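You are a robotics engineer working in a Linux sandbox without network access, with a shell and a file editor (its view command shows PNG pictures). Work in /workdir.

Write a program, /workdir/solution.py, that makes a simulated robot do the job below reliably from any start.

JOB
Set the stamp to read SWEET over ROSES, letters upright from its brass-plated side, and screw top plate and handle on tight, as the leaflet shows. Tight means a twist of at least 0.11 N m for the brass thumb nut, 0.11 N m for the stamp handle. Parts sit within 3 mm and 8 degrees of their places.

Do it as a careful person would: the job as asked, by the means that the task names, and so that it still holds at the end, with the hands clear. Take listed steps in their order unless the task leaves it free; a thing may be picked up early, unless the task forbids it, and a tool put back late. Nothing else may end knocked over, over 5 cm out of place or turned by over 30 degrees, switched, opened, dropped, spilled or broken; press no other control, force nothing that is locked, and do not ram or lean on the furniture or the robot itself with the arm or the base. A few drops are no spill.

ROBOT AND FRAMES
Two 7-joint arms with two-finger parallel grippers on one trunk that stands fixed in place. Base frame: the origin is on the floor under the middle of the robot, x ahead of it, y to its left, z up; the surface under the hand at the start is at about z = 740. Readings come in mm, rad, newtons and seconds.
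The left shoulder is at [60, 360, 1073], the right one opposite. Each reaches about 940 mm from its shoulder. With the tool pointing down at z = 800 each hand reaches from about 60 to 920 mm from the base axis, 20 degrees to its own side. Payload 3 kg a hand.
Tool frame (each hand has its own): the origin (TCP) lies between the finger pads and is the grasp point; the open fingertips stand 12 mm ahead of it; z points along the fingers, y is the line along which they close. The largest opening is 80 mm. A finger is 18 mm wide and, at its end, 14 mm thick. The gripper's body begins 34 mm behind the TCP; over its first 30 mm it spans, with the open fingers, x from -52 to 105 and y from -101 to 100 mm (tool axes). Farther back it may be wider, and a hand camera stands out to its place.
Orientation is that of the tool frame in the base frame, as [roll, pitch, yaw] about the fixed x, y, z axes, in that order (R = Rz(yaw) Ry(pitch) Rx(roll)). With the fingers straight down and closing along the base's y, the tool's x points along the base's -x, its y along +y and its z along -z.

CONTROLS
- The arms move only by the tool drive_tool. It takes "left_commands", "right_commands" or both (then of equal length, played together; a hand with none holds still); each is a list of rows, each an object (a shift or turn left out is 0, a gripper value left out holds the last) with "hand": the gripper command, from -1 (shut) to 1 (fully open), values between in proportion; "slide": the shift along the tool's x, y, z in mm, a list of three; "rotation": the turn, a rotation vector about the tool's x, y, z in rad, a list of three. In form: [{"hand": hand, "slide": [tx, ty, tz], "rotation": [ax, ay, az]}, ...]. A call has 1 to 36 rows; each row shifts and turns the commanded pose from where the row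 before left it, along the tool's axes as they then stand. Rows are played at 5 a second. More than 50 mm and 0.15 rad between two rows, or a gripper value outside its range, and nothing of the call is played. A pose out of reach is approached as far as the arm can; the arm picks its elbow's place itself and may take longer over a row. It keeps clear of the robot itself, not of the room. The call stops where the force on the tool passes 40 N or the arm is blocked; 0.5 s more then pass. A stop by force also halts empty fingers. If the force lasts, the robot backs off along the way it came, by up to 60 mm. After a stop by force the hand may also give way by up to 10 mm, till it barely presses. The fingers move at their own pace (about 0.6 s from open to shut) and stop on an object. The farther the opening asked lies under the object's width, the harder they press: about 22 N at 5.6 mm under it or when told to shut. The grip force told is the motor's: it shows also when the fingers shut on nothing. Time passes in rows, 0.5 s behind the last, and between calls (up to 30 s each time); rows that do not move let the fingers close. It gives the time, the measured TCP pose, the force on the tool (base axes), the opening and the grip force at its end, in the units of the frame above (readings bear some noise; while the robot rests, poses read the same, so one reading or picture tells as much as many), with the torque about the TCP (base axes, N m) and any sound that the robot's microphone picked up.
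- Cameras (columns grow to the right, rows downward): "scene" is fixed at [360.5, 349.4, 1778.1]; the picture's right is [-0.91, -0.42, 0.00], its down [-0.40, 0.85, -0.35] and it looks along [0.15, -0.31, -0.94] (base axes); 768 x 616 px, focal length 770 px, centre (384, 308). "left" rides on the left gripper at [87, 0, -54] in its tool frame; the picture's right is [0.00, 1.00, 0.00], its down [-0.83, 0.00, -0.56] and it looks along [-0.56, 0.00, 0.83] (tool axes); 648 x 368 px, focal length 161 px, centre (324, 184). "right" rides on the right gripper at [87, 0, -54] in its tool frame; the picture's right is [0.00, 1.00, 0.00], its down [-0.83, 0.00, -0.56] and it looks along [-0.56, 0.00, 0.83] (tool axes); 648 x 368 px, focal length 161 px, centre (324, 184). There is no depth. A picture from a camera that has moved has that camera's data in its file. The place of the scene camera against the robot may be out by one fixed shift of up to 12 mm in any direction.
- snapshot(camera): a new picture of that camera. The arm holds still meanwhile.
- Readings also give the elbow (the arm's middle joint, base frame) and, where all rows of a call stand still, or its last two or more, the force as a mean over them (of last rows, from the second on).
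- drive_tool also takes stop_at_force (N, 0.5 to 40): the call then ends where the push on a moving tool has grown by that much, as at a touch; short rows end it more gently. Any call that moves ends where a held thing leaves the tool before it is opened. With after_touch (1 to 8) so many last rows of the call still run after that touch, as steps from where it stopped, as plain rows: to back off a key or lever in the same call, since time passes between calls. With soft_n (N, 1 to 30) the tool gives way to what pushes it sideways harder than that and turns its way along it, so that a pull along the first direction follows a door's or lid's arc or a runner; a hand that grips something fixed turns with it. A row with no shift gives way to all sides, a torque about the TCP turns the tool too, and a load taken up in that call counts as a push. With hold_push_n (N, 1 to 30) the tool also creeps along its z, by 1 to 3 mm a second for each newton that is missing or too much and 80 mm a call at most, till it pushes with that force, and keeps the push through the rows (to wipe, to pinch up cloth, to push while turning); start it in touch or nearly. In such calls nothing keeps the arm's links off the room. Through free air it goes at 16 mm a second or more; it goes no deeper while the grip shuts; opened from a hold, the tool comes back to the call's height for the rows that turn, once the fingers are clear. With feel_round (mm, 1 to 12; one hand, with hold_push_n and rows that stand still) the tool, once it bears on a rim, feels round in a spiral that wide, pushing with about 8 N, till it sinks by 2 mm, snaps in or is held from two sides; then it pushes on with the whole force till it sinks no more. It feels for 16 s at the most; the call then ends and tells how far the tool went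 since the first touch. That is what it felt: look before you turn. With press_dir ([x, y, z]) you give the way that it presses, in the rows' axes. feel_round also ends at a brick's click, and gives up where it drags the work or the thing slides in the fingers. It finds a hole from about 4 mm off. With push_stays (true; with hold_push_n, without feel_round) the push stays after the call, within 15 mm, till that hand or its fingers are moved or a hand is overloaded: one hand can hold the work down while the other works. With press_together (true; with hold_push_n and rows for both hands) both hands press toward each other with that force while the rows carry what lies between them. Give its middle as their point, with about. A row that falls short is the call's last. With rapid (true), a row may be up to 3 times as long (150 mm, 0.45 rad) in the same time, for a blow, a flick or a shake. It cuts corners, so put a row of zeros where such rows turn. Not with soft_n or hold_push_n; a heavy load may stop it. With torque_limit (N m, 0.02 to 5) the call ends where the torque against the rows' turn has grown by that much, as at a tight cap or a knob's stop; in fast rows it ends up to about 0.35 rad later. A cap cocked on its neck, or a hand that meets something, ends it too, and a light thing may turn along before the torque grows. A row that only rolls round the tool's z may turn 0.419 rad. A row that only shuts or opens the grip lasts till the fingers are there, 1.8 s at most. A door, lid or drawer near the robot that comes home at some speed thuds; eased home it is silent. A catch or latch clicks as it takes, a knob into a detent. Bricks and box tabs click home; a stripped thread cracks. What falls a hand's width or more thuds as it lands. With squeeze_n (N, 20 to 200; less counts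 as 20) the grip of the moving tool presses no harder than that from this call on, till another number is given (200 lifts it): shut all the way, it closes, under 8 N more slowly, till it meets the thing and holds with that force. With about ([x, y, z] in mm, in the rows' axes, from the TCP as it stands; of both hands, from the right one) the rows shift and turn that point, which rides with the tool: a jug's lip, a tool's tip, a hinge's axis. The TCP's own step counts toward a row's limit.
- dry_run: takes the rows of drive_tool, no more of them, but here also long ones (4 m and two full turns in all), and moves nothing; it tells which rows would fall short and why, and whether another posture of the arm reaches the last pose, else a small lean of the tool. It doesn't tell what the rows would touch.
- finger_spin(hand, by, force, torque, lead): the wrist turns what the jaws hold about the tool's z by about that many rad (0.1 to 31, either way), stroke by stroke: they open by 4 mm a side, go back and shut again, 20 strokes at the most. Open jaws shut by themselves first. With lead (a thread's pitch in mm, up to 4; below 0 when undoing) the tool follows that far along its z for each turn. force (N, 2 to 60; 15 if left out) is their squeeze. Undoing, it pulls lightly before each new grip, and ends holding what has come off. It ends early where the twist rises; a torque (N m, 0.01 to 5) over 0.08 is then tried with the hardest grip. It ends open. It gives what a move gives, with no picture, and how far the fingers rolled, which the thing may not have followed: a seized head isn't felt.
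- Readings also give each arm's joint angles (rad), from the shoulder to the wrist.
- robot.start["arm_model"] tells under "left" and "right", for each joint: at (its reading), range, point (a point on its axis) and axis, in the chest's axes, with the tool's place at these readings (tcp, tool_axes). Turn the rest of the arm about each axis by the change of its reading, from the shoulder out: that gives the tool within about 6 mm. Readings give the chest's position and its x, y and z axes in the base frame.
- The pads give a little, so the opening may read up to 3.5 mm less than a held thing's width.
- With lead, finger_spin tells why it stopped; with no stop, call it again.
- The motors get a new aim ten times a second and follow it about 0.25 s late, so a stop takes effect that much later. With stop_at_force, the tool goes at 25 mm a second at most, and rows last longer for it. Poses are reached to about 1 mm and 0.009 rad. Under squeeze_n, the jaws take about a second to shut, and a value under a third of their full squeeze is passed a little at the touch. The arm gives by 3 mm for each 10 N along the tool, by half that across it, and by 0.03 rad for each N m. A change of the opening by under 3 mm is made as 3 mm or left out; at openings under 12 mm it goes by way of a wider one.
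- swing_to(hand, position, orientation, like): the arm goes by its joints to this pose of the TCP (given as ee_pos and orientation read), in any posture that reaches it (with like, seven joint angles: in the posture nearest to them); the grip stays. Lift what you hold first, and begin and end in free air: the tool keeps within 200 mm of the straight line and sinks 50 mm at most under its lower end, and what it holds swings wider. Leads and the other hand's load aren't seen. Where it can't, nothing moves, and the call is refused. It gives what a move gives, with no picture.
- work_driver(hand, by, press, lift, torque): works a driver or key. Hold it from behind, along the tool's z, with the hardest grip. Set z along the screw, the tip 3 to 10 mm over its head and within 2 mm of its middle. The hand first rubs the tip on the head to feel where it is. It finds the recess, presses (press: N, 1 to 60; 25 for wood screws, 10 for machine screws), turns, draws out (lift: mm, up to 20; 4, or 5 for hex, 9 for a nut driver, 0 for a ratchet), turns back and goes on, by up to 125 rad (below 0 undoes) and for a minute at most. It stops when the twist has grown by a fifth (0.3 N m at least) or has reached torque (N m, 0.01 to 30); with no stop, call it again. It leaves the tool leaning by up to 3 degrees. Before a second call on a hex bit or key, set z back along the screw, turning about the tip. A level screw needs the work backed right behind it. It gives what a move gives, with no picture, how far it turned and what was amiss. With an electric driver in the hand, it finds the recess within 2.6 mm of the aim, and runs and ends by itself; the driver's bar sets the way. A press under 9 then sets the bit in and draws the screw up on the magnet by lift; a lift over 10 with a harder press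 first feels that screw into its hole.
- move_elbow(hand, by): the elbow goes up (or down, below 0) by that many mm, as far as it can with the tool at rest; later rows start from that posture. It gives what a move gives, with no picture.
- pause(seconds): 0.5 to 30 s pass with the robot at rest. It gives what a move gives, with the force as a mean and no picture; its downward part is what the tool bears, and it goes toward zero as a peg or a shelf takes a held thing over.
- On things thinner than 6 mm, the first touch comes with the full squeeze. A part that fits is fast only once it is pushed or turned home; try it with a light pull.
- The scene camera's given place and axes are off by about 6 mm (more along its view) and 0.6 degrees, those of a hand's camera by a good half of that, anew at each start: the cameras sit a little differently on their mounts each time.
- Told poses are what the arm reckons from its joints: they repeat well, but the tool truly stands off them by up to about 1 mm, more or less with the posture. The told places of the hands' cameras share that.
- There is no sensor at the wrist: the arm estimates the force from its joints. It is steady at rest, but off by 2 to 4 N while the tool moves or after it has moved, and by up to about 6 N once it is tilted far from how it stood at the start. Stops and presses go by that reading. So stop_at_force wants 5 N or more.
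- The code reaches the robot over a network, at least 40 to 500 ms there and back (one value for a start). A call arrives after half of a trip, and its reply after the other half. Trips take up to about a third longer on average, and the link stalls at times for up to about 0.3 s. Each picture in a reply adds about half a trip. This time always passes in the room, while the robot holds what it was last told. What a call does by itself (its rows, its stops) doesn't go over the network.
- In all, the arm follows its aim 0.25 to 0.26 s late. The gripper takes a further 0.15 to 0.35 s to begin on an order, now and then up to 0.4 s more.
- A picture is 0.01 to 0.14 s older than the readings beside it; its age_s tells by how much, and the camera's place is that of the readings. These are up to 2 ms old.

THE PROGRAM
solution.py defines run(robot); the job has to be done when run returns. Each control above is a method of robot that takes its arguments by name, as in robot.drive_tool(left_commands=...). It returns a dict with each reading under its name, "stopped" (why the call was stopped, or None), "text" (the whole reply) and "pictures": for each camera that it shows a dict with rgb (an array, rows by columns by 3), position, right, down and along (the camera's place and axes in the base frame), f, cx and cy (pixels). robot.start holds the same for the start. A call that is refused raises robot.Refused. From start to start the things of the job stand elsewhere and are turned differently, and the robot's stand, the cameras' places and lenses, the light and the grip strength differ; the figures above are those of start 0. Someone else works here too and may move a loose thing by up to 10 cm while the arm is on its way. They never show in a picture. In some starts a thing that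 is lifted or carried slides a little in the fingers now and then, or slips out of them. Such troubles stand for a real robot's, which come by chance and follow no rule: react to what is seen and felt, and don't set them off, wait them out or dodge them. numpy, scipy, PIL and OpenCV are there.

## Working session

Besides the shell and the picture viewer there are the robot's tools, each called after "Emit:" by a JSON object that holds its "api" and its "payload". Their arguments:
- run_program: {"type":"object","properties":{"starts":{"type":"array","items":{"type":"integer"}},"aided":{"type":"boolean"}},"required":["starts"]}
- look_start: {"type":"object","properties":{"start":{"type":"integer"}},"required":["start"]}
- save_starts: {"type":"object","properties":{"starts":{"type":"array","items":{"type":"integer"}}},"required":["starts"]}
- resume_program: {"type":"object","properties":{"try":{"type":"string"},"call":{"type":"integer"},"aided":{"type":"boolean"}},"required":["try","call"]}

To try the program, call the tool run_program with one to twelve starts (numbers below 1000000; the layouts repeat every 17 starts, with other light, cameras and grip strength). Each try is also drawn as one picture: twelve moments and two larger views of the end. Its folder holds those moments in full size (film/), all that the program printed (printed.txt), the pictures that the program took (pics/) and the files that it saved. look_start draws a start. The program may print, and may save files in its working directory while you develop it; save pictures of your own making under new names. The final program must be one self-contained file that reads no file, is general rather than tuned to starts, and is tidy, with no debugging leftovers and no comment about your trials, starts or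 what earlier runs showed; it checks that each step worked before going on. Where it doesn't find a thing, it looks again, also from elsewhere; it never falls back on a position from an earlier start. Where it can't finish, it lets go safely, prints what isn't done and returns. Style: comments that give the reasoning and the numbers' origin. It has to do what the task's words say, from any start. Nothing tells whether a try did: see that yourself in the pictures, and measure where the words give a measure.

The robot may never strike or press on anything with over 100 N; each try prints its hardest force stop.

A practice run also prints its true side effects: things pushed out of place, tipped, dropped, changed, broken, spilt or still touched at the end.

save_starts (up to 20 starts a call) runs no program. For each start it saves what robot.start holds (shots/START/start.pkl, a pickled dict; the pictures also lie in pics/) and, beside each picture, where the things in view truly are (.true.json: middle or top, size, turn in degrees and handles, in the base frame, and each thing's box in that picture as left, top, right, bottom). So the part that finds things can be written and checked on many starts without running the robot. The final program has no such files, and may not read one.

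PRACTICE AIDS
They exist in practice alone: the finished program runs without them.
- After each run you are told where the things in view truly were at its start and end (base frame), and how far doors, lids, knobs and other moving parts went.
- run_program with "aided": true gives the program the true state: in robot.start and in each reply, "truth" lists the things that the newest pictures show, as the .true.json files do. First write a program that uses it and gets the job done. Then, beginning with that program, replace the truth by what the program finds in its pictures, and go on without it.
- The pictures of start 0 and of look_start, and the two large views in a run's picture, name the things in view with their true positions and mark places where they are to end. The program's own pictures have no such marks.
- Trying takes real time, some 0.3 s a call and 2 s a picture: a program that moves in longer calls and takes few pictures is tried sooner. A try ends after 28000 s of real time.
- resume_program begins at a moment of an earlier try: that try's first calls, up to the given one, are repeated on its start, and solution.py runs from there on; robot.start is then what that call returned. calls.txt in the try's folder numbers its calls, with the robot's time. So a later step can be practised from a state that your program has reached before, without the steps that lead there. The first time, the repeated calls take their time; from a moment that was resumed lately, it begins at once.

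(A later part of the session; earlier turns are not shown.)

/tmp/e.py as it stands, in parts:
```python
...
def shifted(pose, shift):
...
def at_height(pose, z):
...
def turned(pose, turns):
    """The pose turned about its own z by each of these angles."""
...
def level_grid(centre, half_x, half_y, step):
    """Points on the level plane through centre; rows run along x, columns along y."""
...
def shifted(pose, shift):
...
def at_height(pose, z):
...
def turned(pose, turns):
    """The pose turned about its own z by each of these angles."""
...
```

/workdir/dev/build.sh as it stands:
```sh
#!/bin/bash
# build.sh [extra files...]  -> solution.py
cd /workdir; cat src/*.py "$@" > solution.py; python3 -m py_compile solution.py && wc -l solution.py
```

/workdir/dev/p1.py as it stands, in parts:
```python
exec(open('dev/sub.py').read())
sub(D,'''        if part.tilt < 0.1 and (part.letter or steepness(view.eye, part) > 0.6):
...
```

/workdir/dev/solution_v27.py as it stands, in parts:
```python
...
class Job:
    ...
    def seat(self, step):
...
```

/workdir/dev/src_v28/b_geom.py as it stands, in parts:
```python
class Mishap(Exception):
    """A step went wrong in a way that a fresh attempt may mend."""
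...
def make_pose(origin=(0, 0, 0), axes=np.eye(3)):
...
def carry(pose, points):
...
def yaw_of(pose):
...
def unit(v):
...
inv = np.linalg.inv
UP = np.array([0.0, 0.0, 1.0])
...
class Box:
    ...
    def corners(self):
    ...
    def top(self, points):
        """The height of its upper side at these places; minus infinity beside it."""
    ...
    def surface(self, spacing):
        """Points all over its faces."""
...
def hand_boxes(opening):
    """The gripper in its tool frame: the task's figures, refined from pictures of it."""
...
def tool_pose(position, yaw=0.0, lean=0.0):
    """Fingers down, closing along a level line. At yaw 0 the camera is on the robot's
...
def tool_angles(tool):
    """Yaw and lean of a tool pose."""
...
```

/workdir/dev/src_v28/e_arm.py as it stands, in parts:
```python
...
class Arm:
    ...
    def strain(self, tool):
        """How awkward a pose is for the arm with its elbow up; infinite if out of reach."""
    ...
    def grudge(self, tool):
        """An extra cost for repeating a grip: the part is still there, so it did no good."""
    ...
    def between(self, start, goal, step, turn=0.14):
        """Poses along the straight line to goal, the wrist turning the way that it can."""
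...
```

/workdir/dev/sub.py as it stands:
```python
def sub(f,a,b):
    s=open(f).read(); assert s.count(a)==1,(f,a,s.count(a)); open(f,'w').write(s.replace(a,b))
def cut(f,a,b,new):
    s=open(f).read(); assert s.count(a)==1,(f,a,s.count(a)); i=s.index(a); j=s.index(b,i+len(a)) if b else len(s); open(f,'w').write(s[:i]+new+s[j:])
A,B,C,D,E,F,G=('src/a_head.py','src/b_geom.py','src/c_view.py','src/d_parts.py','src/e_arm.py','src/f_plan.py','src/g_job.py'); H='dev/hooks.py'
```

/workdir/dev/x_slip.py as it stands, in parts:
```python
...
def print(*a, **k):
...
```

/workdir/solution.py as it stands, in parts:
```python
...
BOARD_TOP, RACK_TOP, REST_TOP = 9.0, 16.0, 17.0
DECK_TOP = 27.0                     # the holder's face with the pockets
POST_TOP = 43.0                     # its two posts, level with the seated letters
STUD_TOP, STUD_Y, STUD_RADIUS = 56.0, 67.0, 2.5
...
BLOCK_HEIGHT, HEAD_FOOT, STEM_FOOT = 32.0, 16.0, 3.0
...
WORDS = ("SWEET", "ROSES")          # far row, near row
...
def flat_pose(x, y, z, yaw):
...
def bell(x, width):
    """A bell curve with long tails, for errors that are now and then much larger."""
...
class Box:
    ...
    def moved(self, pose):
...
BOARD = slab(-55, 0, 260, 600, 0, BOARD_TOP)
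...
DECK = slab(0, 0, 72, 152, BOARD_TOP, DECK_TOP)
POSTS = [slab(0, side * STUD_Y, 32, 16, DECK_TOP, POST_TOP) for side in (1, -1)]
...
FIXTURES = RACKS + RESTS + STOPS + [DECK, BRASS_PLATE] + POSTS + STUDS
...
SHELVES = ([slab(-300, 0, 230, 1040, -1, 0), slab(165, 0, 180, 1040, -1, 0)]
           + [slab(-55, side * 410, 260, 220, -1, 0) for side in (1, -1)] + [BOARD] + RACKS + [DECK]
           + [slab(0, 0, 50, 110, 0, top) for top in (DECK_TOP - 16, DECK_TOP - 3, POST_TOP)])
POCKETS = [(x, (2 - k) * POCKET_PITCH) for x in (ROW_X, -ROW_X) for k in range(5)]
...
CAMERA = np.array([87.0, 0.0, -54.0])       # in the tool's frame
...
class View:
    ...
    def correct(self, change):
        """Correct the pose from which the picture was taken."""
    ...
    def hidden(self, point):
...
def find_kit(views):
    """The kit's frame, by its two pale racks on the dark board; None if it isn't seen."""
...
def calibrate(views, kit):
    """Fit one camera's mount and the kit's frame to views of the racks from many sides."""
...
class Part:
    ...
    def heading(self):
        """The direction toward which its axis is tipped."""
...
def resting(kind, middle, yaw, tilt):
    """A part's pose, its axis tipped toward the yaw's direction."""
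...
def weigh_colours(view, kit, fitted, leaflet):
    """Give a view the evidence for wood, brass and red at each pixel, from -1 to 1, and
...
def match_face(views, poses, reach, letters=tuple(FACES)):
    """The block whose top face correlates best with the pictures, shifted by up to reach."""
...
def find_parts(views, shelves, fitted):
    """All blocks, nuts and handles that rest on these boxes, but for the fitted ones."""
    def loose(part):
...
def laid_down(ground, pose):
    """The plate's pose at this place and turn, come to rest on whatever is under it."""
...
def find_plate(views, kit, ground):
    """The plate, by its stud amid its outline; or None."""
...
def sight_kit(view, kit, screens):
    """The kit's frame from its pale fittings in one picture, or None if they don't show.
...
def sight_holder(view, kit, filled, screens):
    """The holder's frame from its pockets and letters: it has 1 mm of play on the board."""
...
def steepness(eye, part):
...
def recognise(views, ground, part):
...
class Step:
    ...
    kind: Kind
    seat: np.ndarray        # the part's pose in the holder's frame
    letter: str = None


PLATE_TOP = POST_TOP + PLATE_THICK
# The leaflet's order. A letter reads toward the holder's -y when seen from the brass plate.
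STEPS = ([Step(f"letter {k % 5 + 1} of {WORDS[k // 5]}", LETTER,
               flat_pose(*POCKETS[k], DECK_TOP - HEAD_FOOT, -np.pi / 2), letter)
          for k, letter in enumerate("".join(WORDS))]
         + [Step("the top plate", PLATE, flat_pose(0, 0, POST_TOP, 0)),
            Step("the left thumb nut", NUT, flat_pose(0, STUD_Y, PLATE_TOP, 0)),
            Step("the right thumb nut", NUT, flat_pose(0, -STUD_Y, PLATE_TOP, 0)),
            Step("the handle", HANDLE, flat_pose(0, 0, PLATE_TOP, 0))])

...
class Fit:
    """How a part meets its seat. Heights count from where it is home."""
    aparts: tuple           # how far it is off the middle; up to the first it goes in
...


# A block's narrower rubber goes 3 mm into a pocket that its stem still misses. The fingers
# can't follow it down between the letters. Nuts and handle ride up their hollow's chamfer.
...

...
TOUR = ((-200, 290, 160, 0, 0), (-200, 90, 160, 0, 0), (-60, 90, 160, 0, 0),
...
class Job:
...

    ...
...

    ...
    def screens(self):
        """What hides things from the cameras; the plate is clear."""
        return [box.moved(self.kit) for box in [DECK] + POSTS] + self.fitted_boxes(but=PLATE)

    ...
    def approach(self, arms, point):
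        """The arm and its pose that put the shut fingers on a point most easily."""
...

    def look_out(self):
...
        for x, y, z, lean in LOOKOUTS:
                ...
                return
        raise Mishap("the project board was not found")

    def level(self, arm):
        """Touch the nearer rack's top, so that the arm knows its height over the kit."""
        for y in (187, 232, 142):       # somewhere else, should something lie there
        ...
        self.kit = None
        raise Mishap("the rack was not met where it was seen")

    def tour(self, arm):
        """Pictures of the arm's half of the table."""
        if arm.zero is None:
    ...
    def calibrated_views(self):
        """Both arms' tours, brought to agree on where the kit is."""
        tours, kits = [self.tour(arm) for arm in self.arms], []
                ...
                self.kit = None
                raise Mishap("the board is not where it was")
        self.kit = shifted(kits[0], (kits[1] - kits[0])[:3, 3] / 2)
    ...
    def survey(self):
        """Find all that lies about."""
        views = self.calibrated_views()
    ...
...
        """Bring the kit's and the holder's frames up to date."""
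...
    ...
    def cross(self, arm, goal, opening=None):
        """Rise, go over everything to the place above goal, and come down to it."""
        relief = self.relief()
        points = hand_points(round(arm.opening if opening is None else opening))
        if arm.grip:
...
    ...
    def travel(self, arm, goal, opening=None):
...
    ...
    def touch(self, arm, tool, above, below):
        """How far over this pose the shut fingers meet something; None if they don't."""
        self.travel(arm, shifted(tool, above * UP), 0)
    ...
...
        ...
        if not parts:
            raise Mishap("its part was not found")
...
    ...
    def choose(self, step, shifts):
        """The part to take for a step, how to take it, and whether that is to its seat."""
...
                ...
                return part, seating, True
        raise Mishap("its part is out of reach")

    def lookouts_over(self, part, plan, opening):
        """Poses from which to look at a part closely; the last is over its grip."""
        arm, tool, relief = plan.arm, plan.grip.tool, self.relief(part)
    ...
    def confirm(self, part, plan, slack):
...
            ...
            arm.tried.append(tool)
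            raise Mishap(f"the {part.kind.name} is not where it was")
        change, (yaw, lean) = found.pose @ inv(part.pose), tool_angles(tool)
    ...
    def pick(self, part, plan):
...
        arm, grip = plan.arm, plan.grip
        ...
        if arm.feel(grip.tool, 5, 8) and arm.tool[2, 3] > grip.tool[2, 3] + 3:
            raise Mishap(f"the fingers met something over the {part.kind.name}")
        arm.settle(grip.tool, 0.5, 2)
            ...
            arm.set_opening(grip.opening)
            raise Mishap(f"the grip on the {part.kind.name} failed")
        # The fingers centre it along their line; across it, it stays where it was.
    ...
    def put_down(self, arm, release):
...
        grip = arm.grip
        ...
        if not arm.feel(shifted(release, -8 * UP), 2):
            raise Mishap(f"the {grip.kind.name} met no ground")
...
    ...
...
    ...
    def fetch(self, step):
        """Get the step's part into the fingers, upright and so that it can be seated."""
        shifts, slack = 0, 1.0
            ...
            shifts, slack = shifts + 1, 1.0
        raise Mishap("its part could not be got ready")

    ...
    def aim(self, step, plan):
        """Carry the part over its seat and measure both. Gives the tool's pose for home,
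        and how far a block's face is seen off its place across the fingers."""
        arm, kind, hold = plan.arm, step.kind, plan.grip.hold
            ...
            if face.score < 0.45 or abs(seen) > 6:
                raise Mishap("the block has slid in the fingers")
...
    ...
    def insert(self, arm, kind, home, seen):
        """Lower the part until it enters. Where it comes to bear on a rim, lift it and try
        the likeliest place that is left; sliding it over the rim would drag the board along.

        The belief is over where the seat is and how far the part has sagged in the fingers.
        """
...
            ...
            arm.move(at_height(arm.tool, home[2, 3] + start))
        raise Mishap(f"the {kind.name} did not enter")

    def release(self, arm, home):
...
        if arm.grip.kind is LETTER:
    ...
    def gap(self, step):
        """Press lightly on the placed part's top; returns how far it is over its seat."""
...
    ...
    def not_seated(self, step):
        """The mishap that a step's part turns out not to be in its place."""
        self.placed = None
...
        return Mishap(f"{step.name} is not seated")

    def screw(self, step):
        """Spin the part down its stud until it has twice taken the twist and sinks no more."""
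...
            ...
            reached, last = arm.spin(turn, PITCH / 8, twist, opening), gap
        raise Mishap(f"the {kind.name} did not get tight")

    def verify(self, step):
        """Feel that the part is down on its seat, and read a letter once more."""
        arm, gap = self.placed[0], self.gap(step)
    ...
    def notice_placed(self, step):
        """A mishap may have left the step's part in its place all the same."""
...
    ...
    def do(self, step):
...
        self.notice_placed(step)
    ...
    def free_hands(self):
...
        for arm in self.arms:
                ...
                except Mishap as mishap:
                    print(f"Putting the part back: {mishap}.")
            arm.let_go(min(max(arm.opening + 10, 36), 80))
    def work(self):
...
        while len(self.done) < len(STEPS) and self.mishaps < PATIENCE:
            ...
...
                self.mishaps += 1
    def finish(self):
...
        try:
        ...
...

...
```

```bash
cd /workdir && cat > src/f_plan.py <<'EOF'


# --------------------------------------------------------------------------------------
# Planning. All costs are on one scale: about 1 for an easy grip, over 4 for an awkward
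# one, and infinite for what can't be done.
# --------------------------------------------------------------------------------------
TRAVEL = 102.0          # the TCP's height over the table on its way: a held block clears the studs
PAD_POINT = 6.0         # the pads' middle of contact, ahead of the TCP
FINGER_TIP, FINGER_HALF = 12.0, 9.0     # from the task: ahead of the TCP, and half its width
ALL_ROUND, QUARTERS = circle(30), circle(90)
# Standing a part up takes a quarter turn of the hand, shared between its leans at gripping
# and at letting go. Beyond these limits the camera or the body would meet the table.
LEANS = (0, -0.12, 0.12, -0.24, 0.24, -0.4, 0.4, -0.52, 0.52, -0.62, 0.7, 0.85, 0.93, 1.02)
LEAST_LEAN, MOST_LEAN = -0.8, 1.2


@lru_cache(maxsize=None)
def hand_points(opening):
    """Points all over the hand, the closer together the nearer they are to its tips."""
    return np.vstack([box.surface(float(np.clip(-box.high[2] / 7, 3, 14)))
                      for box in hand_boxes(opening)])


class Relief:
    """All that stands on the table as a height map, to keep the hand clear of it.

    Whatever is clear of a height map can be reached from straight above.
    """
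    STEP, CORNER, CELLS = 2.0, np.array([150.0, -800.0]), (520, 800)
    # Room in mm, and the cost of having less. Places are known to about a millimetre.
    MARGINS = ((0, np.inf), (2, 6.0), (4, 2.0), (8, 0.6), (16, 0.15))

    def __init__(self, table, boxes, heaps):
        self.heights = np.full(self.CELLS, table, np.float32)
        for box in boxes:
            low, high = self.cell(box.corners().min(0)), self.cell(box.corners().max(0))
            xs, ys = np.mgrid[low[0]:high[0] + 1, low[1]:high[1] + 1]
            ground = np.dstack([np.dstack([xs, ys]) * self.STEP + self.CORNER, 0 * xs])
            self.heights[xs, ys] = np.maximum(self.heights[xs, ys], box.top(ground))
        self.grown = [self.widened(self.heights, room) for room, _ in self.MARGINS]
        self.soft = np.zeros(self.CELLS, np.float32)
        self.soft[self.cell(heaps)] = heaps[:, 2]
        self.soft = self.widened(self.soft, 4)

    def cell(self, points):
        index = np.rint((np.asarray(points)[..., :2] - self.CORNER) / self.STEP).astype(int)
        return tuple(np.clip(index[..., k], 0, self.CELLS[k] - 1) for k in (0, 1))

    def under(self, points):
        """The points of the map under these."""
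        return points * (1, 1, 0) + self.heights[self.cell(points)][..., None] * UP

    def widened(self, heights, radius):
        size = 2 * int(radius / self.STEP) + 1
        return cv2.dilate(heights, cv2.getStructuringElement(cv2.MORPH_ELLIPSE, (size, size)))

    def cramp(self, points):
        """What it costs to have the hand's points here; infinite if they would hit."""
        cell, z = self.cell(points), points[:, 2]
        cost = max(0.0, (self.soft[cell] - z).max()) / 12       # a cloth may be brushed
        for grown, (_, price) in zip(self.grown, self.MARGINS):
            if (grown[cell] + 1.0 > z).any():
                return cost + price
        return cost

    def open_places(self, arms):
        """Level places with the most room round them, that both arms reach well."""
        steps = self.widened(self.heights, 24) + self.widened(-self.heights, 24)
        low = self.heights < self.heights.min() + BOARD_TOP + 2
        room = ndimage.distance_transform_edt(low & (self.soft == 0)) * self.STEP
        places = level_grid((520, 0, 0), 140, 280, 20).reshape(-1, 3)
        places, cells = self.under(places), self.cell(places)
        far = np.max([norm((places - arm.shoulder)[:, :2], axis=1) for arm in arms], 0)
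        # Room beyond half the hand's width is of no use; a steep lean is easiest near by.
        worth = np.minimum(room[cells], 110) - np.abs(places[:, 0] - 460) / 10
        worth[(steps[cells] > 1) | (self.soft[cells] > 0) | (far > 730)] = 0
        return list(islice(peaks(worth, places, 40, 70), 12))


@dataclass
class Grip:
    kind: Kind
    tool: np.ndarray        # the tool's pose at the part
    hold: np.ndarray        # the part's pose in the tool once the fingers have squared it
    width: float
    opening: float
    cost: float


@dataclass
class Plan:
    cost: float = np.inf
    arm: Arm = None
    grip: Grip = None
    release: np.ndarray = None      # the tool's pose where it lets go


def grip_pose(point, tips, yaw, lean):
    """The tool with its pads' middle over a point and its fingertips' lowest corner at tips."""
    tool = tool_pose(point, yaw, lean)
    tool = shifted(tool, -PAD_POINT * tool[:3, 2])
    return at_height(tool, tips + FINGER_TIP * np.cos(lean) + FINGER_HALF * abs(np.sin(lean)))


# A purchase is where the pads can take a part: (point, height of the tips, yaw, width, cost).
def plate_purchases(plate):
    """By its long edges, at or near the middle; the tips reach under it if there is room."""
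    rises = ((-3, 0), (1.5, 0.5), (3, 2))
    for y, (rise, cost), turn in product((0, -10, 10, -25, 25), rises, QUARTERS[1::2]):
        point = carry(plate.pose, (0, y, PLATE_THICK / 2))
        lower_edge = point[2] - PLATE_THICK / 2 - PLATE_WIDTH / 2 * abs(plate.pose[2, 0])
        yield point, lower_edge + rise, yaw_of(plate.pose) + turn, PLATE_WIDTH, cost + abs(y) / 20


def lying_purchases(part):
    """Low down and across its axis; if need be, higher up or end to end."""
    kind = part.kind
    rises = ((2, 0), (4.5, 0.4), (8, 2.5)) if kind is NUT else ((2, 0), (6, 0.4), (11, 1.2))
    ways = [(kind.waist, turn, kind.width, 0.0) for turn in QUARTERS[::2]]
    if kind is not NUT:
        ways += [(kind.height / 2, turn, kind.height, 1.0) for turn in QUARTERS[1::2]]
    for (along, turn, width, cost), (rise, extra) in product(ways, rises):
        point = carry(part.pose, UP * along)
        tips = max(part.bottom + rise, point[2] - 11)       # the pads must cover its axis
        yield point, tips, part.heading + turn, width, cost + extra


def standing_purchases(part, for_seating):
    """From the top. A block for its seat is taken high, to go down far between the letters."""
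    kind, depth, width = part.kind, part.kind.grip_depth, part.kind.width
    if kind is LETTER and part.tilt > 2:
        depth, width = 15, STEM
    elif kind is LETTER and not for_seating:
        depth = 13
    elif kind is HANDLE and part.tilt > 2:      # on its head: down to the knob
        depth = 35
    rises = ((0, 0), (3, 0.8), (6, 2.5)) if kind is NUT and not for_seating else ((0, 0),)
    for turn, (rise, cost) in product(QUARTERS if kind is LETTER else ALL_ROUND, rises):
        tips = part.bottom + kind.height - depth + rise
        yield part.middle, tips, yaw_of(part.pose) + turn, width, cost


def grips(part, for_seating):
    """The ways to take a part, whether or not the arm can: for its seat, or to shift it."""
    kind, pose = part.kind, part.pose
    purchases = (plate_purchases(part) if kind is PLATE else lying_purchases(part) if part.lying
                 else standing_purchases(part, for_seating))
    # Beside a wall, a part is taken near the pads' edge and with a narrow gap on each side.
    leans, asides, gaps = LEANS, (0, -3, 3, -6, 6), ((9, 0.0), (5, 0.7), (2.5, 2.0))
    if for_seating:         # what is screwed must be on the tool's axis
        leans, asides, gaps = leans[:5 if kind is LETTER else 1], asides[:1], gaps[:2]
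    # Shutting fingers square a standing block that is turned by up to 25 degrees, and a
    # lying nut is about as wide whichever way it is taken.
    most = {(LETTER, False): 0.4, (NUT, True): 1.4}.get((kind, part.lying), 0)
    skews = np.arange(-most, most + 0.1, 0.2)
    for (point, tips, yaw, width, cost), skew, lean in product(purchases, skews, leans):
        across = np.array([np.cos(yaw), np.sin(yaw), 0])
        if kind is PLATE:
            lean += np.arcsin(pose[:3, 2] @ across)
        squared, tool = (grip_pose(point, tips, yaw + turn, lean) for turn in (0, skew))
        cost += 3 * abs(skew) + (3 if for_seating else 0.5) * abs(lean)
        for aside in asides:
            hold = inv(shifted(squared, aside * across)) @ pose
            for gap, extra in gaps:
                yield Grip(kind, shifted(tool, aside * across), hold, width, width + 2 * gap,
                           cost + extra + (aside / 4) ** 2)


def stud_grips(plate):
    """Where the plate's edges can't be got at, it is lifted by its stud."""
    normal = plate.pose[:3, 2]
    for yaw, off in product(plate.heading + ALL_ROUND, (0, -0.15, 0.15, -0.3, 0.3)):
        tips = carry(plate.pose, UP * (PLATE_THICK + 2 + FINGER_HALF * abs(off)))
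        lean = np.arctan2(normal @ (np.cos(yaw), np.sin(yaw), 0), normal[2])
        tool = tool_pose(tips, yaw, lean + off) @ make_pose(-FINGER_TIP * UP)
        if abs(tool[:3, 1] @ normal) < 0.06:        # the pads are square to the plate
            yield Grip(PLATE, tool, inv(tool) @ plate.pose, 2 * STUD_RADIUS, 18.0, 1 + 5 * abs(off))


def effort(arm, relief, tool, opening):
    """The cost of coming down to a pose from the travelling height."""
    cost = arm.strain(tool)
    if cost < np.inf:
        cost += relief.cramp(carry(tool, hand_points(opening)))
    if cost < np.inf:
        cost += 0.3 * arm.strain(at_height(tool, TABLE_Z + TRAVEL))
    return cost


def cheapest(arms, relief, options, releases):
    """The best plan over arms and grips; releases(arm, grip) gives (cost, pose) pairs."""
    best = Plan()
    for grip, arm in product(sorted(options, key=lambda grip: grip.cost), arms):
        if grip.cost >= best.cost:
            break
        cost = grip.cost + arm.grudge(grip.tool) + effort(arm, relief, grip.tool, grip.opening)
        if cost < best.cost:
            cost += relief.cramp(carry(grip.tool, hand_points(grip.width))) / 2
        if cost < best.cost:
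            more, release = min(releases(arm, grip), key=first, default=(np.inf, None))
            if cost + more < best.cost:
                best = Plan(cost + more, arm, grip, release)
    return best


def plan_seating(arms, relief, part, seat):
    """How to bring a part to its seat in one grip."""
    unread = part.kind is LETTER and part.letter is None
    if unread or part.tilt > 0.3 or (part.kind is PLATE and abs(part.pose[2, 0]) > 0.04):
        return Plan()
    seats = turned(seat, {LETTER: [0], PLATE: [0, np.pi]}.get(part.kind, ALL_ROUND))

    def releases(arm, grip):
        for pose in seats:
            tool = pose @ inv(grip.hold)
            # The fingers themselves come down to the neighbours; the rest must have room.
            yield effort(arm, relief, shifted(tool, 24 * UP), grip.width) + arm.strain(tool), tool

    return cheapest(arms, relief, grips(part, True), releases)


def release_leans(part, grip):
    """The leans at which a shifted part may be let go, each with its extra cost."""
    lean, axis = tool_angles(grip.tool)[1], grip.hold[:3, 2]
    leans = [(lean, 6.0)]           # at worst it is only brought out into the open
    if part.tilt > 2.2:             # upside down: lay it on its side first
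        leans += [(lean + way * turn, 0.0) for way in (1, -1) for turn in (1.5, 1.3)]
    elif abs(axis[1]) < 0.7:        # stand it up; it rights itself from the last few degrees
        upright = np.arctan2(axis[0], -axis[2])
        shorts = [(0, 0), (0.07, 0.35), (0.14, 0.7)] + [(0.5, 1.0)] * (part.kind is NUT)
        leans += [(upright - np.sign(upright) * short, extra) for short, extra in shorts]
    return [(lean, extra) for lean, extra in leans if LEAST_LEAN < lean < MOST_LEAN]


def plan_shifting(arms, relief, part, kit):
    """How to set a part down at an open place, if possible upright."""
    kind, options = part.kind, grips(part, False)
    places, known = relief.open_places(arms), {}
    if kind is PLATE:       # only its rests leave room for the fingertips under its edges
        places, options = [carry(kit, (REST_X, 0, REST_TOP))], chain(options, stud_grips(part))

    def set_down(arm, grip, lean, place, yaw, spare=1.0):
        """The cost and the tool's pose; spare is the room that it is granted in height."""
        tool = tool_pose(place, yaw, lean)
        held = Part(kind, tool @ grip.hold)
        tool, axis = shifted(tool, place - (*held.middle[:2], held.bottom)), held.pose[:2, 2]
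        # What is left lying is best stood up from the end that points to the shoulder.
        askew = norm(axis) - axis @ unit((arm.shoulder - place)[:2])
        return effort(arm, relief, shifted(tool, spare * UP), grip.opening) + askew, tool

    def best_spots(arm, grip, lean):
        """Places and yaws to set it down at. They are alike for like grips."""
        pose = tool_pose(UP, 0, lean) @ grip.hold
        if kind is PLATE:
            return product(places, yaw_of(kit) - yaw_of(pose) + QUARTERS[::2])
        key = (arm.name, round(lean, 1), *np.round(pose[:2, 2]))
        if key not in known:
            known[key] = sorted(product(places, ALL_ROUND),
                                key=lambda spot: set_down(arm, grip, lean, *spot, 12)[0])
        return known[key][:3]

    def releases(arm, grip):
        for lean, extra in release_leans(part, grip):
            for spot in best_spots(arm, grip, lean):
                cost, tool = set_down(arm, grip, lean, *spot)
                yield cost + extra, tool

    return cheapest(arms, relief, options, releases)


# Ways round at either end of a path: up, or back from the leaflet, which leans over it.
DETOURS = ((0, 0, 0), (0, 0, 50), (-50, 0, 0), (-30, 50, 0), (-30, -50, 0), (-110, 0, 0),
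           (-110, 70, 0), (-110, -70, 0), (-220, 0, 50))


def route(arm, relief, goal, points):
    """Waypoints to the goal on which these points of the tool's frame keep clear."""
    start, options = arm.tool, []
    for out, back in sorted(product(DETOURS, DETOURS), key=lambda pair: np.abs(pair).sum()):
        goals = [shifted(start, out)] * any(out) + [shifted(goal, back)] * any(back) + [goal]
        poses = [pose for a, b in zip([start] + goals, goals) for pose in arm.between(a, b, 20)]
        costs = [relief.cramp(carry(pose, points)) + min(arm.strain(pose), 20) / 2
                 for pose in poses]
        options.append((max(costs) + np.abs([out, back]).sum() / 200, goals))
        if max(costs) < max(costs[0], costs[-1]) + 0.7:     # hardly worse than its ends
            break
    cost, goals = min(options, key=first)
    if cost == np.inf:
        raise Mishap(f"the {arm.name} arm has no clear way")
    return goals
EOF
awk 'length>100 {print FILENAME": "FNR": "$0}' src/f*.py
```

```text
(no output)
```

```bash
cd /workdir && cat > src/g_job.py <<'EOF'


# --------------------------------------------------------------------------------------
# The job
# --------------------------------------------------------------------------------------
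@dataclass
class Step:
    name: str
    kind: Kind
    seat: np.ndarray        # the part's pose in the holder's frame
    letter: str = None


PLATE_TOP = POST_TOP + PLATE_THICK
# The leaflet's order. A letter reads toward the holder's -y when seen from the brass plate.
STEPS = ([Step(f"letter {k % 5 + 1} of {WORDS[k // 5]}", LETTER,
               flat_pose(*POCKETS[k], DECK_TOP - HEAD_FOOT, -np.pi / 2), letter)
          for k, letter in enumerate("".join(WORDS))]
         + [Step("the top plate", PLATE, flat_pose(0, 0, POST_TOP, 0)),
            Step("the left thumb nut", NUT, flat_pose(0, STUD_Y, PLATE_TOP, 0)),
            Step("the right thumb nut", NUT, flat_pose(0, -STUD_Y, PLATE_TOP, 0)),
            Step("the handle", HANDLE, flat_pose(0, 0, PLATE_TOP, 0))])


@dataclass
class Fit:
    """How a part meets its seat. Heights count from where it is home."""
    aparts: tuple           # how far it is off the middle; up to the first it goes in
    heights: tuple          # and how high it then comes to bear
    entered: float          # under this height it is surely in
    lowest: float           # it is lowered no farther


# A block's narrower rubber goes 3 mm into a pocket that its stem still misses. The fingers
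# can't follow it down between the letters. Nuts and handle ride up their hollow's chamfer.
FITS = {LETTER: Fit((0.45, 0.5, 1.45, 1.55), (0.0, 13.0, 13.0, 15.8), 11.0, 8.5),
        PLATE: Fit((0.7, 0.9), (0.0, 13.0), 6.0, -3.0),
        NUT: Fit((0.8, 2.2), (5.2, 7.7), 6.4, 0.0),
        HANDLE: Fit((0.8, 2.2), (5.2, 8.0), 7.2, 0.0)}
TWISTS = {NUT: 0.165, HANDLE: 0.22}     # well over the 0.11 asked: the reading is coarse
LEAST_TWIST = 0.13
PITCH = 0.8             # of the M5 studs
SEATED = 2.5            # a touch is good to 1.6 mm; what isn't seated stands 4 mm or more higher

# The left arm's places (the right one's are their mirror images) from which to look for the
# board: x, y, z, lean.
LOOKOUTS = ((560, 220, 1000, 0.2), (700, 350, 1050, 0.2), (450, 120, 1050, 0.0))
# Its views of its half of the kit, in the kit's frame: x, y, z, yaw, lean. The first six cover
# the table; the turned and leaning ones tell the camera's place on the hand from the kit's.
TOUR = ((-200, 290, 160, 0, 0), (-200, 90, 160, 0, 0), (-60, 90, 160, 0, 0),
        (50, 90, 160, 0, 0), (50, 290, 160, 0, 0), (-60, 290, 160, 0, 0),
        (-10, 187, 110, 1.4, 0), (-40, 187, 110, 0, 0.4), (0, 187, 110, 0, -0.4),
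        (-10, 187, 110, -1.4, 0), (0, 20, 125, 0, 0))
# Further views when something has gone wrong: a part may have rolled far, or be hidden.
WIDE_TOUR = ((-320, 50, 160, 0, 0), (-320, 260, 160, 0, 0), (-220, 440, 160, 0, 0),
             (0, 440, 160, 0, 0), (20, 150, 130, -0.8, -0.3), (-120, 60, 130, 0.8, 0))
PARKED = (570, 550, 940)        # out of the other arm's way, and clear of the work
UNFOLDED = 530.0        # with the TCP so far from the shoulder, the upper arm leans forward
HOVER = 50.0            # over a grip: the camera sees the part clear of the fingers
PATIENCE = 24           # mishaps, before it gives up


class Job:
    """What is known of the table, and the steps of the work on it."""

    def __init__(self, robot):
        readings = dict(robot.start)
        self.arms = [Arm(robot, name, readings) for name in ("left", "right")]
        self.kit = None
        self.holder = np.eye(4)         # its pose in the kit's frame
        self.leaflet, self.heaps = [], np.zeros((0, 3))
        self.loose, self.done = [], []  # the parts that lie about, the steps that are finished
        self.placed = None              # once this step's part is in: the arm, and its pose there
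        self.misses = []                # places where a part was believed to be and was not
        self.mishaps = 0

    # ---- What is where -----------------------------------------------------------------
    def seated(self, step):
        """A step's part as it is to sit."""
        return Part(step.kind, self.kit @ self.holder @ step.seat)

    def fitted_boxes(self, but=None):
        return [box for step in self.done if step.kind is not but
                for box in self.seated(step).boxes()]

    def screens(self):
        """What hides things from the cameras; the plate is clear."""
        return [box.moved(self.kit) for box in [DECK] + POSTS] + self.fitted_boxes(but=PLATE)

    def relief(self, without=None):
        boxes = [box.moved(self.kit) for box in [BOARD] + FIXTURES]
        boxes += [box for part in self.loose if part is not without for box in part.boxes()]
        return Relief(self.kit[2, 3], boxes + self.fitted_boxes() + self.leaflet, self.heaps)

    def doubts(self, part):
        return sum(norm(part.middle - miss) < 15 for miss in self.misses)

    def approach(self, arms, point):
        """The arm and its pose that put the shut fingers on a point most easily."""
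        relief, tools = self.relief(), [grip_pose(point, point[2], yaw, 0) for yaw in ALL_ROUND]
        return min(product(arms, tools),
                   key=lambda option: effort(option[0], relief, shifted(option[1], 20 * UP), 0))

    def look_out(self):
        """Find the board roughly, from high above."""
        for x, y, z, lean in LOOKOUTS:
            for arm in self.arms:
                arm.move(tool_pose((x, arm.side * y, z), 0, lean))
            kit = find_kit([arm.look() for arm in self.arms])
            if kit is not None:
                self.kit = at_height(kit, TABLE_Z)
                return
        raise Mishap("the project board was not found")

    def level(self, arm):
        """Touch the nearer rack's top, so that the arm knows its height over the kit."""
        for y in (187, 232, 142):       # somewhere else, should something lie there
            point = carry(self.kit, (-25, arm.side * y, RACK_TOP))
            height = self.touch(*self.approach([arm], point), 40, 20)
            if height is not None and abs(height) < 6:
                arm.zero = height
                return
        self.kit = None
        raise Mishap("the rack was not met where it was seen")

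    def tour(self, arm):
        """Pictures of the arm's half of the table."""
        if arm.zero is None:
            self.level(arm)
        stations, relief, views = list(TOUR), self.relief(), []
        if self.mishaps:        # from other places each time
            scatter = np.random.default_rng(self.mishaps).uniform(-1, 1, np.shape(WIDE_TOUR))
            stations += list(WIDE_TOUR + scatter * (30, 30, 0, 0.5, 0))
        for x, y, z, yaw, lean in stations:
            place = carry(self.kit, (x, arm.side * y, z))
            pose = tool_pose(place, arm.heading(place) + arm.side * yaw if yaw else 0, lean)
            for shift in sorted(range(-150, 300, 10), key=abs):     # as near as it easily gets
                near = shifted(pose, shift * unit((arm.shoulder - place) * (1, 1, 0)))
                if arm.strain(near) + relief.cramp(carry(near, hand_points(80))) < 1.5:
                    self.travel(arm, near, 80)
                    views.append(arm.look())
                    break
        return views

    def calibrated_views(self):
        """Both arms' tours, brought to agree on where the kit is."""
        tours, kits = [self.tour(arm) for arm in self.arms], []
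        for arm, views in zip(self.arms, tours):
            arm.mount, kit, share = calibrate(views, self.kit)
            kits.append(kit)
            if share < 0.6:
                self.kit = None
                raise Mishap("the board is not where it was")
        self.kit = shifted(kits[0], (kits[1] - kits[0])[:3, 3] / 2)
        for views, kit in zip(tours, kits):
            for view in views:
                view.correct(self.kit @ inv(kit))
        return tours[0] + tours[1]

    def survey(self):
        """Find all that lies about."""
        views = self.calibrated_views()
        self.leaflet, self.heaps = find_surroundings(views, self.kit)
        fitted = [self.seated(step) for step in self.done]
        for view in views:
            weigh_colours(view, self.kit, self.fitted_boxes(), self.leaflet)
        shelves = [shelf.moved(self.kit) for shelf in SHELVES]
        shelves += [part.boxes()[0] for part in fitted + self.loose if part.kind is PLATE]
        parts = find_parts(views, shelves, fitted)
        # The plate is not moved before all blocks are in: one may lie on it, but not under it.
        self.loose = [part for part in parts if part.kind is not LETTER]
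        if all(part.kind is not PLATE for part in fitted):
            self.loose += filter(None, [find_plate(views, self.kit, self.relief())])
        self.loose += [part for part in parts if part.kind is LETTER]

    def measure_holder(self, view, hiding):
        """Bring the kit's and the holder's frames up to date."""
        screens = self.screens() + hiding
        kit = sight_kit(view, self.kit, screens)
        if kit is None:
            raise Mishap("the board is not where it was")
        self.kit, self.holder = kit, inv(kit) @ sight_holder(view, kit, len(self.done), screens)

    # ---- Moving ------------------------------------------------------------------------
    def high(self, pose):
        return at_height(pose, max(pose[2, 3], self.kit[2, 3] + TRAVEL))

    def cross(self, arm, goal, opening=None):
        """Rise, go over everything to the place above goal, and come down to it."""
        relief, points = self.relief(), hand_points(round(opening or arm.opening))
        if arm.grip:
            held = Part(arm.grip.kind, arm.grip.hold)
            points = np.vstack([points] + [box.surface(5) for box in held.boxes()])
        if arm.tool[2, 3] < self.high(arm.tool)[2, 3] - 2:
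            arm.move(self.high(arm.tool), step=25)
        # The shoulder flips, if at all, where the upper arm passes the upright. Near
        # that place it takes only a small swing to undo it.
        out = (goal[:3, 3] - arm.shoulder) * (1, 1, 0)
        upright = arm.shoulder + unit(out) * min(norm(out), UNFOLDED)
        upright = at_height(tool_pose(upright, tool_angles(goal)[0]), self.kit[2, 3] + 190)
        for _ in range(2):
            if arm.flipped or (arm.joints[1] < 0 and norm(out) > UNFOLDED):
                arm.move(*route(arm, relief, upright, points), opening=opening)
                if arm.flipped:
                    arm.swing(upright)
            arm.move(*route(arm, relief, self.high(goal), points), opening=opening)
            if not arm.flipped:
                break
        if goal[2, 3] < self.high(goal)[2, 3] - 2:
            arm.move(goal, step=25)

    def park(self, arm):
        rest = tool_pose(np.multiply(PARKED, (1, arm.side, 1)))
        if norm((arm.tool - rest)[:3, 3]) > 10:
            try:
                self.cross(arm, rest)
            except Mishap:
                arm.retreat(rest)

    def travel(self, arm, goal, opening=None):
        """Cross to goal, with the other arm out of the way."""
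        for other in self.arms:
            if other is not arm:
                self.park(other)
        self.cross(arm, goal, opening)

    def touch(self, arm, tool, above, below):
        """How far over this pose the shut fingers meet something; None if they don't."""
        self.travel(arm, shifted(tool, above * UP), 0)
        height = (arm.tool - tool)[2, 3] if arm.feel(shifted(tool, -below * UP)) else None
        arm.move(shifted(tool, (above + max(height or 0, 0)) * UP), step=15)
        return height

    # ---- Picking up and putting down ---------------------------------------------------
    def candidates(self, step):
        """The parts that would do for a step; failing those, blocks that can't be read yet."""
        alike = [part for part in self.loose if part.kind is step.kind]
        parts = ([part for part in alike if part.letter == step.letter]
                 or [part for part in alike if part.letter is None])
        if not parts:
            raise Mishap("its part was not found")
        # One that has fallen on the holder goes first, a doubtful one last.
        deck = DECK.moved(self.kit)
        ranks = [self.doubts(part) - 1.5 * (deck.top(part.middle) > 0) for part in parts]
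        return [part for part, rank in zip(parts, ranks) if rank == min(ranks)]

    def choose(self, step, shifts):
        """The part to take for a step, how to take it, and whether that is to its seat."""
        def best(parts, planner, goal):
            options = [(part, planner(self.arms, self.relief(part), part, goal)) for part in parts]
            return min(options, key=lambda option: option[1].cost, default=(None, Plan()))

        parts = self.candidates(step)
        part, seating = best(parts, plan_seating, self.seated(step).pose)
        if seating.cost < 4 + 2 * shifts:
            return part, seating, True
        # It is awkward: a second grip from an open place is safer. Failing that, make room.
        neighbours = [other for other in self.loose
                      if other.kind is not PLATE and 0 < norm(other.middle - part.middle) < 70]
        for others in (parts, neighbours):
            other, shifting = best(others, plan_shifting, self.kit)
            if shifting.cost < seating.cost:
                return other, shifting, False
            if seating.cost < np.inf:
                return part, seating, True
        raise Mishap("its part is out of reach")

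    def lookouts_over(self, part, plan, opening):
        """Poses from which to look at a part closely; the last is over its grip."""
        arm, tool, relief = plan.arm, plan.grip.tool, self.relief(part)
        yaw, lean = tool_angles(tool)

        def drawback(hover):
            aslant = max(0.0, 0.65 - steepness(carry(hover, CAMERA), part))
            return (effort(arm, relief, hover, opening) + 25 * aslant
                    + 3 * abs(tool_angles(hover)[1]) + (hover - tool)[2, 3] / 40)

        around = []
        if part.kind is NUT and (self.mishaps or part.tilt > 0.1):      # it may have fallen over
            above = part.middle + (HOVER + 10) * UP
            around = [tool_pose(above, yaw + turn) @ make_pose((30, 0, 0)) for turn in QUARTERS[1:]]
            around = [pose for pose in around if effort(arm, relief, pose, opening) < 4]
        leans = {np.clip(lean, -limit, limit) for limit in (0.25, 0.4, MOST_LEAN)}
        hovers = [tool_pose(tool[:3, 3] + (HOVER + more) * UP, yaw, other)
                  for more, other in product((0, 20, 45), leans)]
        return around + [min(hovers, key=drawback)]

    def confirm(self, part, plan, slack):
        """Look at a part closely and fit the grip to it; returns whether the plan still holds."""
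        arm, tool, views = plan.arm, plan.grip.tool, []
        opening = max(plan.grip.opening, 46)        # so that it shows between the fingers
        for pose in self.lookouts_over(part, plan, opening):
            self.travel(arm, pose, opening)
            views.append(arm.look())
            sight_kit(views[-1], self.kit, self.screens())
            weigh_colours(views[-1], self.kit, self.fitted_boxes(), self.leaflet)
        found = recognise(views, self.relief(part), part)
        if found is None:
            self.misses.append(part.middle)
            arm.tried.append(tool)
            raise Mishap(f"the {part.kind.name} is not where it was")
        change, (yaw, lean) = found.pose @ inv(part.pose), tool_angles(tool)
        same = (norm(found.middle - part.middle) < 2.5 * slack and found.letter == part.letter
                and np.abs(change - np.eye(4))[:3, :3].max() < 0.15 * slack)
        part.pose, part.letter = found.pose, found.letter
        position = carry(change, tool[:3, 3]) - views[-1].lifted * UP
        plan.grip.tool = tool_pose(position, yaw + yaw_of(change), lean)
        return same

    def pick(self, part, plan):
        """Grip the part, and check by the opening that it is between the pads."""
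        arm, grip = plan.arm, plan.grip
        arm.tried.append(grip.tool)
        arm.move(shifted(grip.tool, HOVER * UP), opening=grip.opening)
        if arm.feel(grip.tool, 5, 8) and arm.tool[2, 3] > grip.tool[2, 3] + 3:
            raise Mishap(f"the fingers met something over the {part.kind.name}")
        arm.settle(grip.tool, 0.5, 2)
        arm.set_opening(0)
        width = arm.opening + 0.8       # the pads give by so much
        tolerance = 4.8 if part.kind is NUT and part.lying else 1.6     # it may be end to end
        if abs(width - grip.width) > tolerance:
            arm.set_opening(grip.opening)
            raise Mishap(f"the grip on the {part.kind.name} failed")
        # The fingers centre it along their line; across it, it stays where it was.
        grip.hold = shifted(grip.hold, (inv(arm.tool) @ grip.tool)[:3, 3] * (1, 0, 1))
        grip.width, arm.grip = width, grip
        self.loose.remove(part)

    def put_down(self, arm, release):
        """Lower the held part till it touches, and let go; returns the part as it was then."""
        grip = arm.grip
        self.travel(arm, shifted(release, 14 * UP))
        if not arm.feel(shifted(release, -8 * UP), 2):
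            raise Mishap(f"the {grip.kind.name} met no ground")
        part = Part(grip.kind, arm.tool @ grip.hold)
        arm.let_go(grip.opening)
        arm.move(shifted(arm.tool, 40 * UP), step=10)
        return part

    def shift(self, part, plan):
        """Set the held part down as planned. It settles into the nearest of its ways to rest."""
        kind, down = part.kind, self.put_down(plan.arm, plan.release)
        if kind is PLATE:
            part.pose = laid_down(self.relief(), down.pose)
        else:
            tilt, height = min(kind.rests, key=lambda rest: abs(rest[0] - down.tilt))
            yaw = down.heading if np.sin(tilt) > 0.1 else yaw_of(down.pose)
            level = Part(kind, plan.release @ plan.grip.hold).bottom
            part.pose = resting(kind, (*down.middle[:2], level + height), yaw, tilt)
        self.loose.append(part)

    def fetch(self, step):
        """Get the step's part into the fingers, upright and so that it can be seated."""
        shifts, slack = 0, 1.0
        for _ in range(24):
            part, plan, direct = self.choose(step, shifts)
            if not self.confirm(part, plan, slack):
                slack = min(slack + 0.5, 4.0)       # looks from two sides need not agree finely
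                continue
            self.pick(part, plan)
            if direct:
                return plan
            self.shift(part, plan)
            shifts, slack = shifts + 1, 1.0
        raise Mishap("its part could not be got ready")

    # ---- Seating -----------------------------------------------------------------------
    def aim(self, step, plan):
        """Carry the part over its seat and measure both. Gives the tool's pose for home,
        and how far a block's face is seen off its place across the fingers."""
        arm, kind, hold = plan.arm, step.kind, plan.grip.hold
        turn = inv(self.seated(step).pose) @ plan.release @ hold    # the symmetry that was chosen
        turn = flat_pose(0, 0, 0, yaw_of(turn) if kind is not LETTER else 0)
        self.travel(arm, self.high(plan.release))
        view, seen = arm.look(), None
        self.measure_holder(view, [] if kind is PLATE else Part(kind, view.tool @ hold).boxes())
        if kind is LETTER:
            face = match_face([view], [view.tool @ hold], 8, step.letter)
            seen = (inv(view.tool) @ face.pose - hold)[0, 3]
            if face.score < 0.45 or abs(seen) > 6:
                raise Mishap("the block has slid in the fingers")
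        home = self.seated(step).pose @ turn @ inv(hold)
        return tool_pose(home[:3, 3] - view.lifted * UP, *tool_angles(home)), seen

    def insert(self, arm, kind, home, seen):
        """Lower the part until it enters. Where it comes to bear on a rim, lift it and try
        the likeliest place that is left; sliding it over the rim would drag the board along.

        The belief is over where the seat is and how far the part has sagged in the fingers.
        """
        fit, step = FITS[kind], 0.15
        places, sags = level_grid((0, 0, 0), 5, 5, step), np.arange(-2, 5.1, 0.25)[:, None, None]
        # To the slanting camera, a sag of 1 mm looks like a shift of 1.5 mm.
        aside = 0 * sags if seen is None else seen - 1.5 * sags
        off_aim = norm(places + 0.7 * aside[..., None] * home[:3, 0], axis=-1)
        belief = (bell(sags, 0.5) + 0.02) * bell(aside, 1.2) * bell(off_aim, 0.6)
        start = fit.heights[-1] + 8
        for _ in range(20):
            chance = ndimage.gaussian_filter(belief.sum(0), 0.5 / step)     # the arm's own scatter
            goal = shifted(home, places[np.unravel_index(chance.argmax(), chance.shape)])
            arm.move(shifted(goal, start * UP), step=15)
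            arm.settle(shifted(goal, start * UP))
            arm.feel(shifted(goal, fit.lowest * UP))
            *off, height = (arm.tool - home)[:3, 3]
            apart = norm(places[..., :2] - off, axis=-1)
            bearing = np.maximum(sags + np.interp(apart, fit.aparts, fit.heights), fit.lowest)
            agreement = bell(height - bearing, 0.4)
            belief *= ndimage.gaussian_filter(agreement, (0, 0.25 / step, 0.25 / step)) + 0.01
            inside = belief[:, apart < fit.aparts[0] + 0.3].sum() / belief.sum()
            if height < fit.entered or inside > 0.95:
                return
            start = max(fit.heights[-1], height) + 2.5
            arm.move(at_height(arm.tool, home[2, 3] + start))
        raise Mishap(f"the {kind.name} did not enter")

    def release(self, arm, home):
        """The fingers don't fit between the letters: a block slides down the rest of its pocket."""
        if arm.grip.kind is LETTER:
            arm.move(at_height(arm.tool, home[2, 3] + 10.5))
        arm.let_go(arm.grip.width + 12)

    def gap(self, step):
        """Press lightly on the placed part's top; returns how far it is over its seat."""
        (arm, home), top = self.placed, carry(self.seated(step).pose, UP * step.kind.height)
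        tool = grip_pose(top, top[2], *tool_angles(home))
        clear = max(arm.tool[2, 3], tool[2, 3] + 18)        # of the part, before the fingers shut
        arm.move(at_height(arm.tool, clear), step=15)
        return self.touch(arm, tool, 18, 7)

    def not_seated(self, step):
        """The mishap that a step's part turns out not to be in its place."""
        self.placed = None
        self.misses.append(self.seated(step).middle)
        return Mishap(f"{step.name} is not seated")

    def screw(self, step):
        """Spin the part down its stud until it has twice taken the twist and sinks no more."""
        (arm, home), kind, foot = self.placed, step.kind, self.seated(step).pose[:3, 3]
        twist, opening, stops, last = TWISTS[kind], kind.width + 16, 0, np.inf
        # The fingertips stay 1.5 mm higher than they first took it, well clear of the plate.
        around = grip_pose(foot, foot[2] + kind.height - kind.grip_depth + 1.5, *tool_angles(home))
        # One turn catches the thread, so that the part stays when it is let go.
        reached = arm.grip is not None and arm.spin(2 * np.pi, PITCH, twist, opening)
        for _ in range(12):
            gap = self.gap(step)
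            if gap is None or not -SEATED < gap < 10:
                raise self.not_seated(step)
            sank = last - gap > PITCH / 2
            stops = reached + (0 if sank else stops)
            if stops >= 2 and gap < SEATED:
                return
            if not sank and not reached:        # the fingers slip round it before that twist
                twist = max(twist - 0.02, LEAST_TWIST)
            arm.set_opening(opening)
            arm.feel(around, 4, 8)
            turn = np.clip(2 * np.pi * (gap / PITCH + 1), 2 * np.pi, 31)
            # The tool is already as low as it will need to be, so it hardly follows the thread.
            reached, last = arm.spin(turn, PITCH / 8, twist, opening), gap
        raise Mishap(f"the {kind.name} did not get tight")

    def verify(self, step):
        """Feel that the part is down on its seat, and read a letter once more."""
        arm, gap = self.placed[0], self.gap(step)
        seated = gap is not None and abs(gap) < SEATED
        if seated and step.kind is LETTER:
            arm.move(self.high(arm.tool), step=15, opening=40)
            view = arm.look()
            self.measure_holder(view, self.seated(step).boxes())
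            seated = match_face([view], [self.seated(step).pose], 3, step.letter).score > 0.6
        if not seated:
            raise self.not_seated(step)

    def notice_placed(self, step):
        """A mishap may have left the step's part in its place all the same."""
        seated = self.seated(step)
        # Right over a stud, a nut or the handle can only be on it, however it looks.
        most_tilt = {LETTER: 0.2, PLATE: 0.04}.get(step.kind, np.inf)
        most_turn = 0.2 if step.kind is LETTER else np.inf
        for part in self.loose:
            if (part.kind is step.kind and part.letter == step.letter and self.doubts(part) < 2
                    and norm((part.middle - seated.middle) / (4, 4, 10)) < 1
                    and part.tilt < most_tilt
                    and abs(yaw_of(inv(seated.pose) @ part.pose)) < most_turn):
                self.loose.remove(part)
                self.placed = self.approach(self.arms, carry(seated.pose, UP * step.kind.height))
                return

    def do(self, step):
        """Bring a step's part to its seat, and check that it is home."""
        self.notice_placed(step)
        if self.placed is None:
            plan = self.fetch(step)
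            home, seen = self.aim(step, plan)
            self.insert(plan.arm, step.kind, home, seen)
            self.placed = (plan.arm, home)
            if step.kind not in TWISTS:
                self.release(plan.arm, home)
        if step.kind in TWISTS:
            self.screw(step)
        else:
            self.verify(step)
        self.placed = None
        self.done.append(step)

    # ---- The whole ---------------------------------------------------------------------
    def free_hands(self):
        """Put what is still held back where it was taken, and open the fingers."""
        for arm in self.arms:
            if arm.grip:
                try:
                    self.put_down(arm, arm.grip.tool)
                except Mishap as mishap:
                    print(f"Putting the part back: {mishap}.")
            arm.let_go(min(max(arm.opening + 10, 36), 80))

    def work(self):
        """Do the steps in order. After a mishap, look at the whole table again and go on."""
        while len(self.done) < len(STEPS) and self.mishaps < PATIENCE:
            try:
                if self.mishaps:
                    self.free_hands()
                if self.kit is None:
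                    self.look_out()
                self.survey()
                for step in STEPS[len(self.done):]:
                    self.do(step)
            except TROUBLES as trouble:
                print(f"At {STEPS[len(self.done)].name}: {trouble}.")
                self.mishaps += 1

    def finish(self):
        """Get the hands clear and tell how far the job is done."""
        try:
            self.free_hands()
            if self.kit is not None:
                for arm in self.arms:
                    self.park(arm)
        except TROUBLES as trouble:
            print(f"Clearing the hands: {trouble}.")
        left = ", ".join(step.name for step in STEPS[len(self.done):])
        print(f"Not done: {left}." if left else "The stamp is set and screwed tight.")


def run(robot):
    job = Job(robot)
    job.work()
    job.finish()
EOF
python3 - <<'E'
exec(open('dev/sub.py').read())
sub(G,"        relief, points = self.relief(), hand_points(round(opening or arm.opening))\n","        relief = self.relief()\n        points = hand_points(round(arm.opening if opening is None else opening))\n")
E
dev/build.sh; awk 'length>100 {print FNR": "$0}' solution.py; grep -n "np.linalg.norm" solution.py
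```

```text
2189 solution.py
151: STOPS = [slab(x, y, 20, 20, 0, RACK_TOP) for x, y in product((33, -33), (73, -73))]     # round the holder
269:         return any(box.distance(point) > 3 and box.crossing(self.eye, point) < 1 for box in self.screens)
280:     return values.reshape((-1,) + image.shape[2:])[:count].reshape(pixels.shape[:-1] + image.shape[2:])
285:     xs, ys = (np.arange(-int(half / step), int(half / step) + 1) * step for half in (half_x, half_y))
296:             rows.append([(x, y, z) + out * reach + along * t, along, out if bright_inside else -out])
304:     along, dark = (view.project(points + 0.1 * edges[:, k] @ pose[:3, :3].T) - pixels for k in (1, 2))
328:     return pixels + normals * (steps[inner] + between / 4)[:, None], (best == inner) & (peak > least)
413:         guess = max((m for m in matches if abs(wrap(m[1] - best_yaw - turn)) < 0.2), key=lambda m: m[0])[2]
1229:             to_wrist = position - self.hand_length * along - self.hand_offset * offset - self.shoulder
1255:         a, b = (np.r_[pose[:3, 3], self.unwound(pose), tool_angles(pose)[1]] for pose in (start, goal))
1280:             stopped = self.call("drive_tool", **{self.name + "_commands": rows}, **options)["stopped"]
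1299:             if np.linalg.norm(miss[:3, 3]) < 4 and Rotation.from_matrix(miss[:3, :3]).magnitude() < 0.04:
1309:             self.play([make_pose(point, start[:3, :3]) for point in np.linspace(start[:3, 3], position, count)[1:]])
1315:         like = [-self.side * heading, 0.25, 0.0, 2.1, 0.0, 0.8, self.side * (self.unwound(goal) - heading)]
1316:         self.call("swing_to", hand=self.name, position=(goal[:3, 3] + UP * (self.zero or 0.0)).tolist(), like=like,
1341:         stopped = self.call("finger_spin", hand=self.name, by=angle, lead=pitch, torque=twist)["stopped"]
86:    return v / np.maximum(np.linalg.norm(v, axis=-1, keepdims=True), 1e-9)
119:        return np.linalg.norm(np.maximum(out, 0), axis=-1) + np.minimum(out.max(-1), 0)
323:        slope = np.linalg.norm(slope, axis=2)
381:        shown = view.sees(points) & (np.linalg.norm(points - view.eye, axis=1) < 480)
392:        weight = view.sees(grid) / np.linalg.norm(grid - view.eye, axis=-1) ** 4
1180:        self.upper = np.linalg.norm(joints[3] - joints[0])
1181:        self.fore = np.linalg.norm(joints[4] - joints[3])
1230:            span = np.linalg.norm(to_wrist)
1251:                         if np.linalg.norm((tool - old)[:3, 3]) < 15)
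1256:        count = int(max(np.linalg.norm((b - a)[:3]) / step, np.linalg.norm((b - a)[3:]) / turn)) + 1
1299:            if np.linalg.norm(miss[:3, 3]) < 4 and Rotation.from_matrix(miss[:3, :3]).magnitude() < 0.04:
1308:            count = int(np.linalg.norm(position - start[:3, 3]) / 30) + 2
1327:            if np.linalg.norm((self.tool - goal)[:2, 3]) < tolerance:
```

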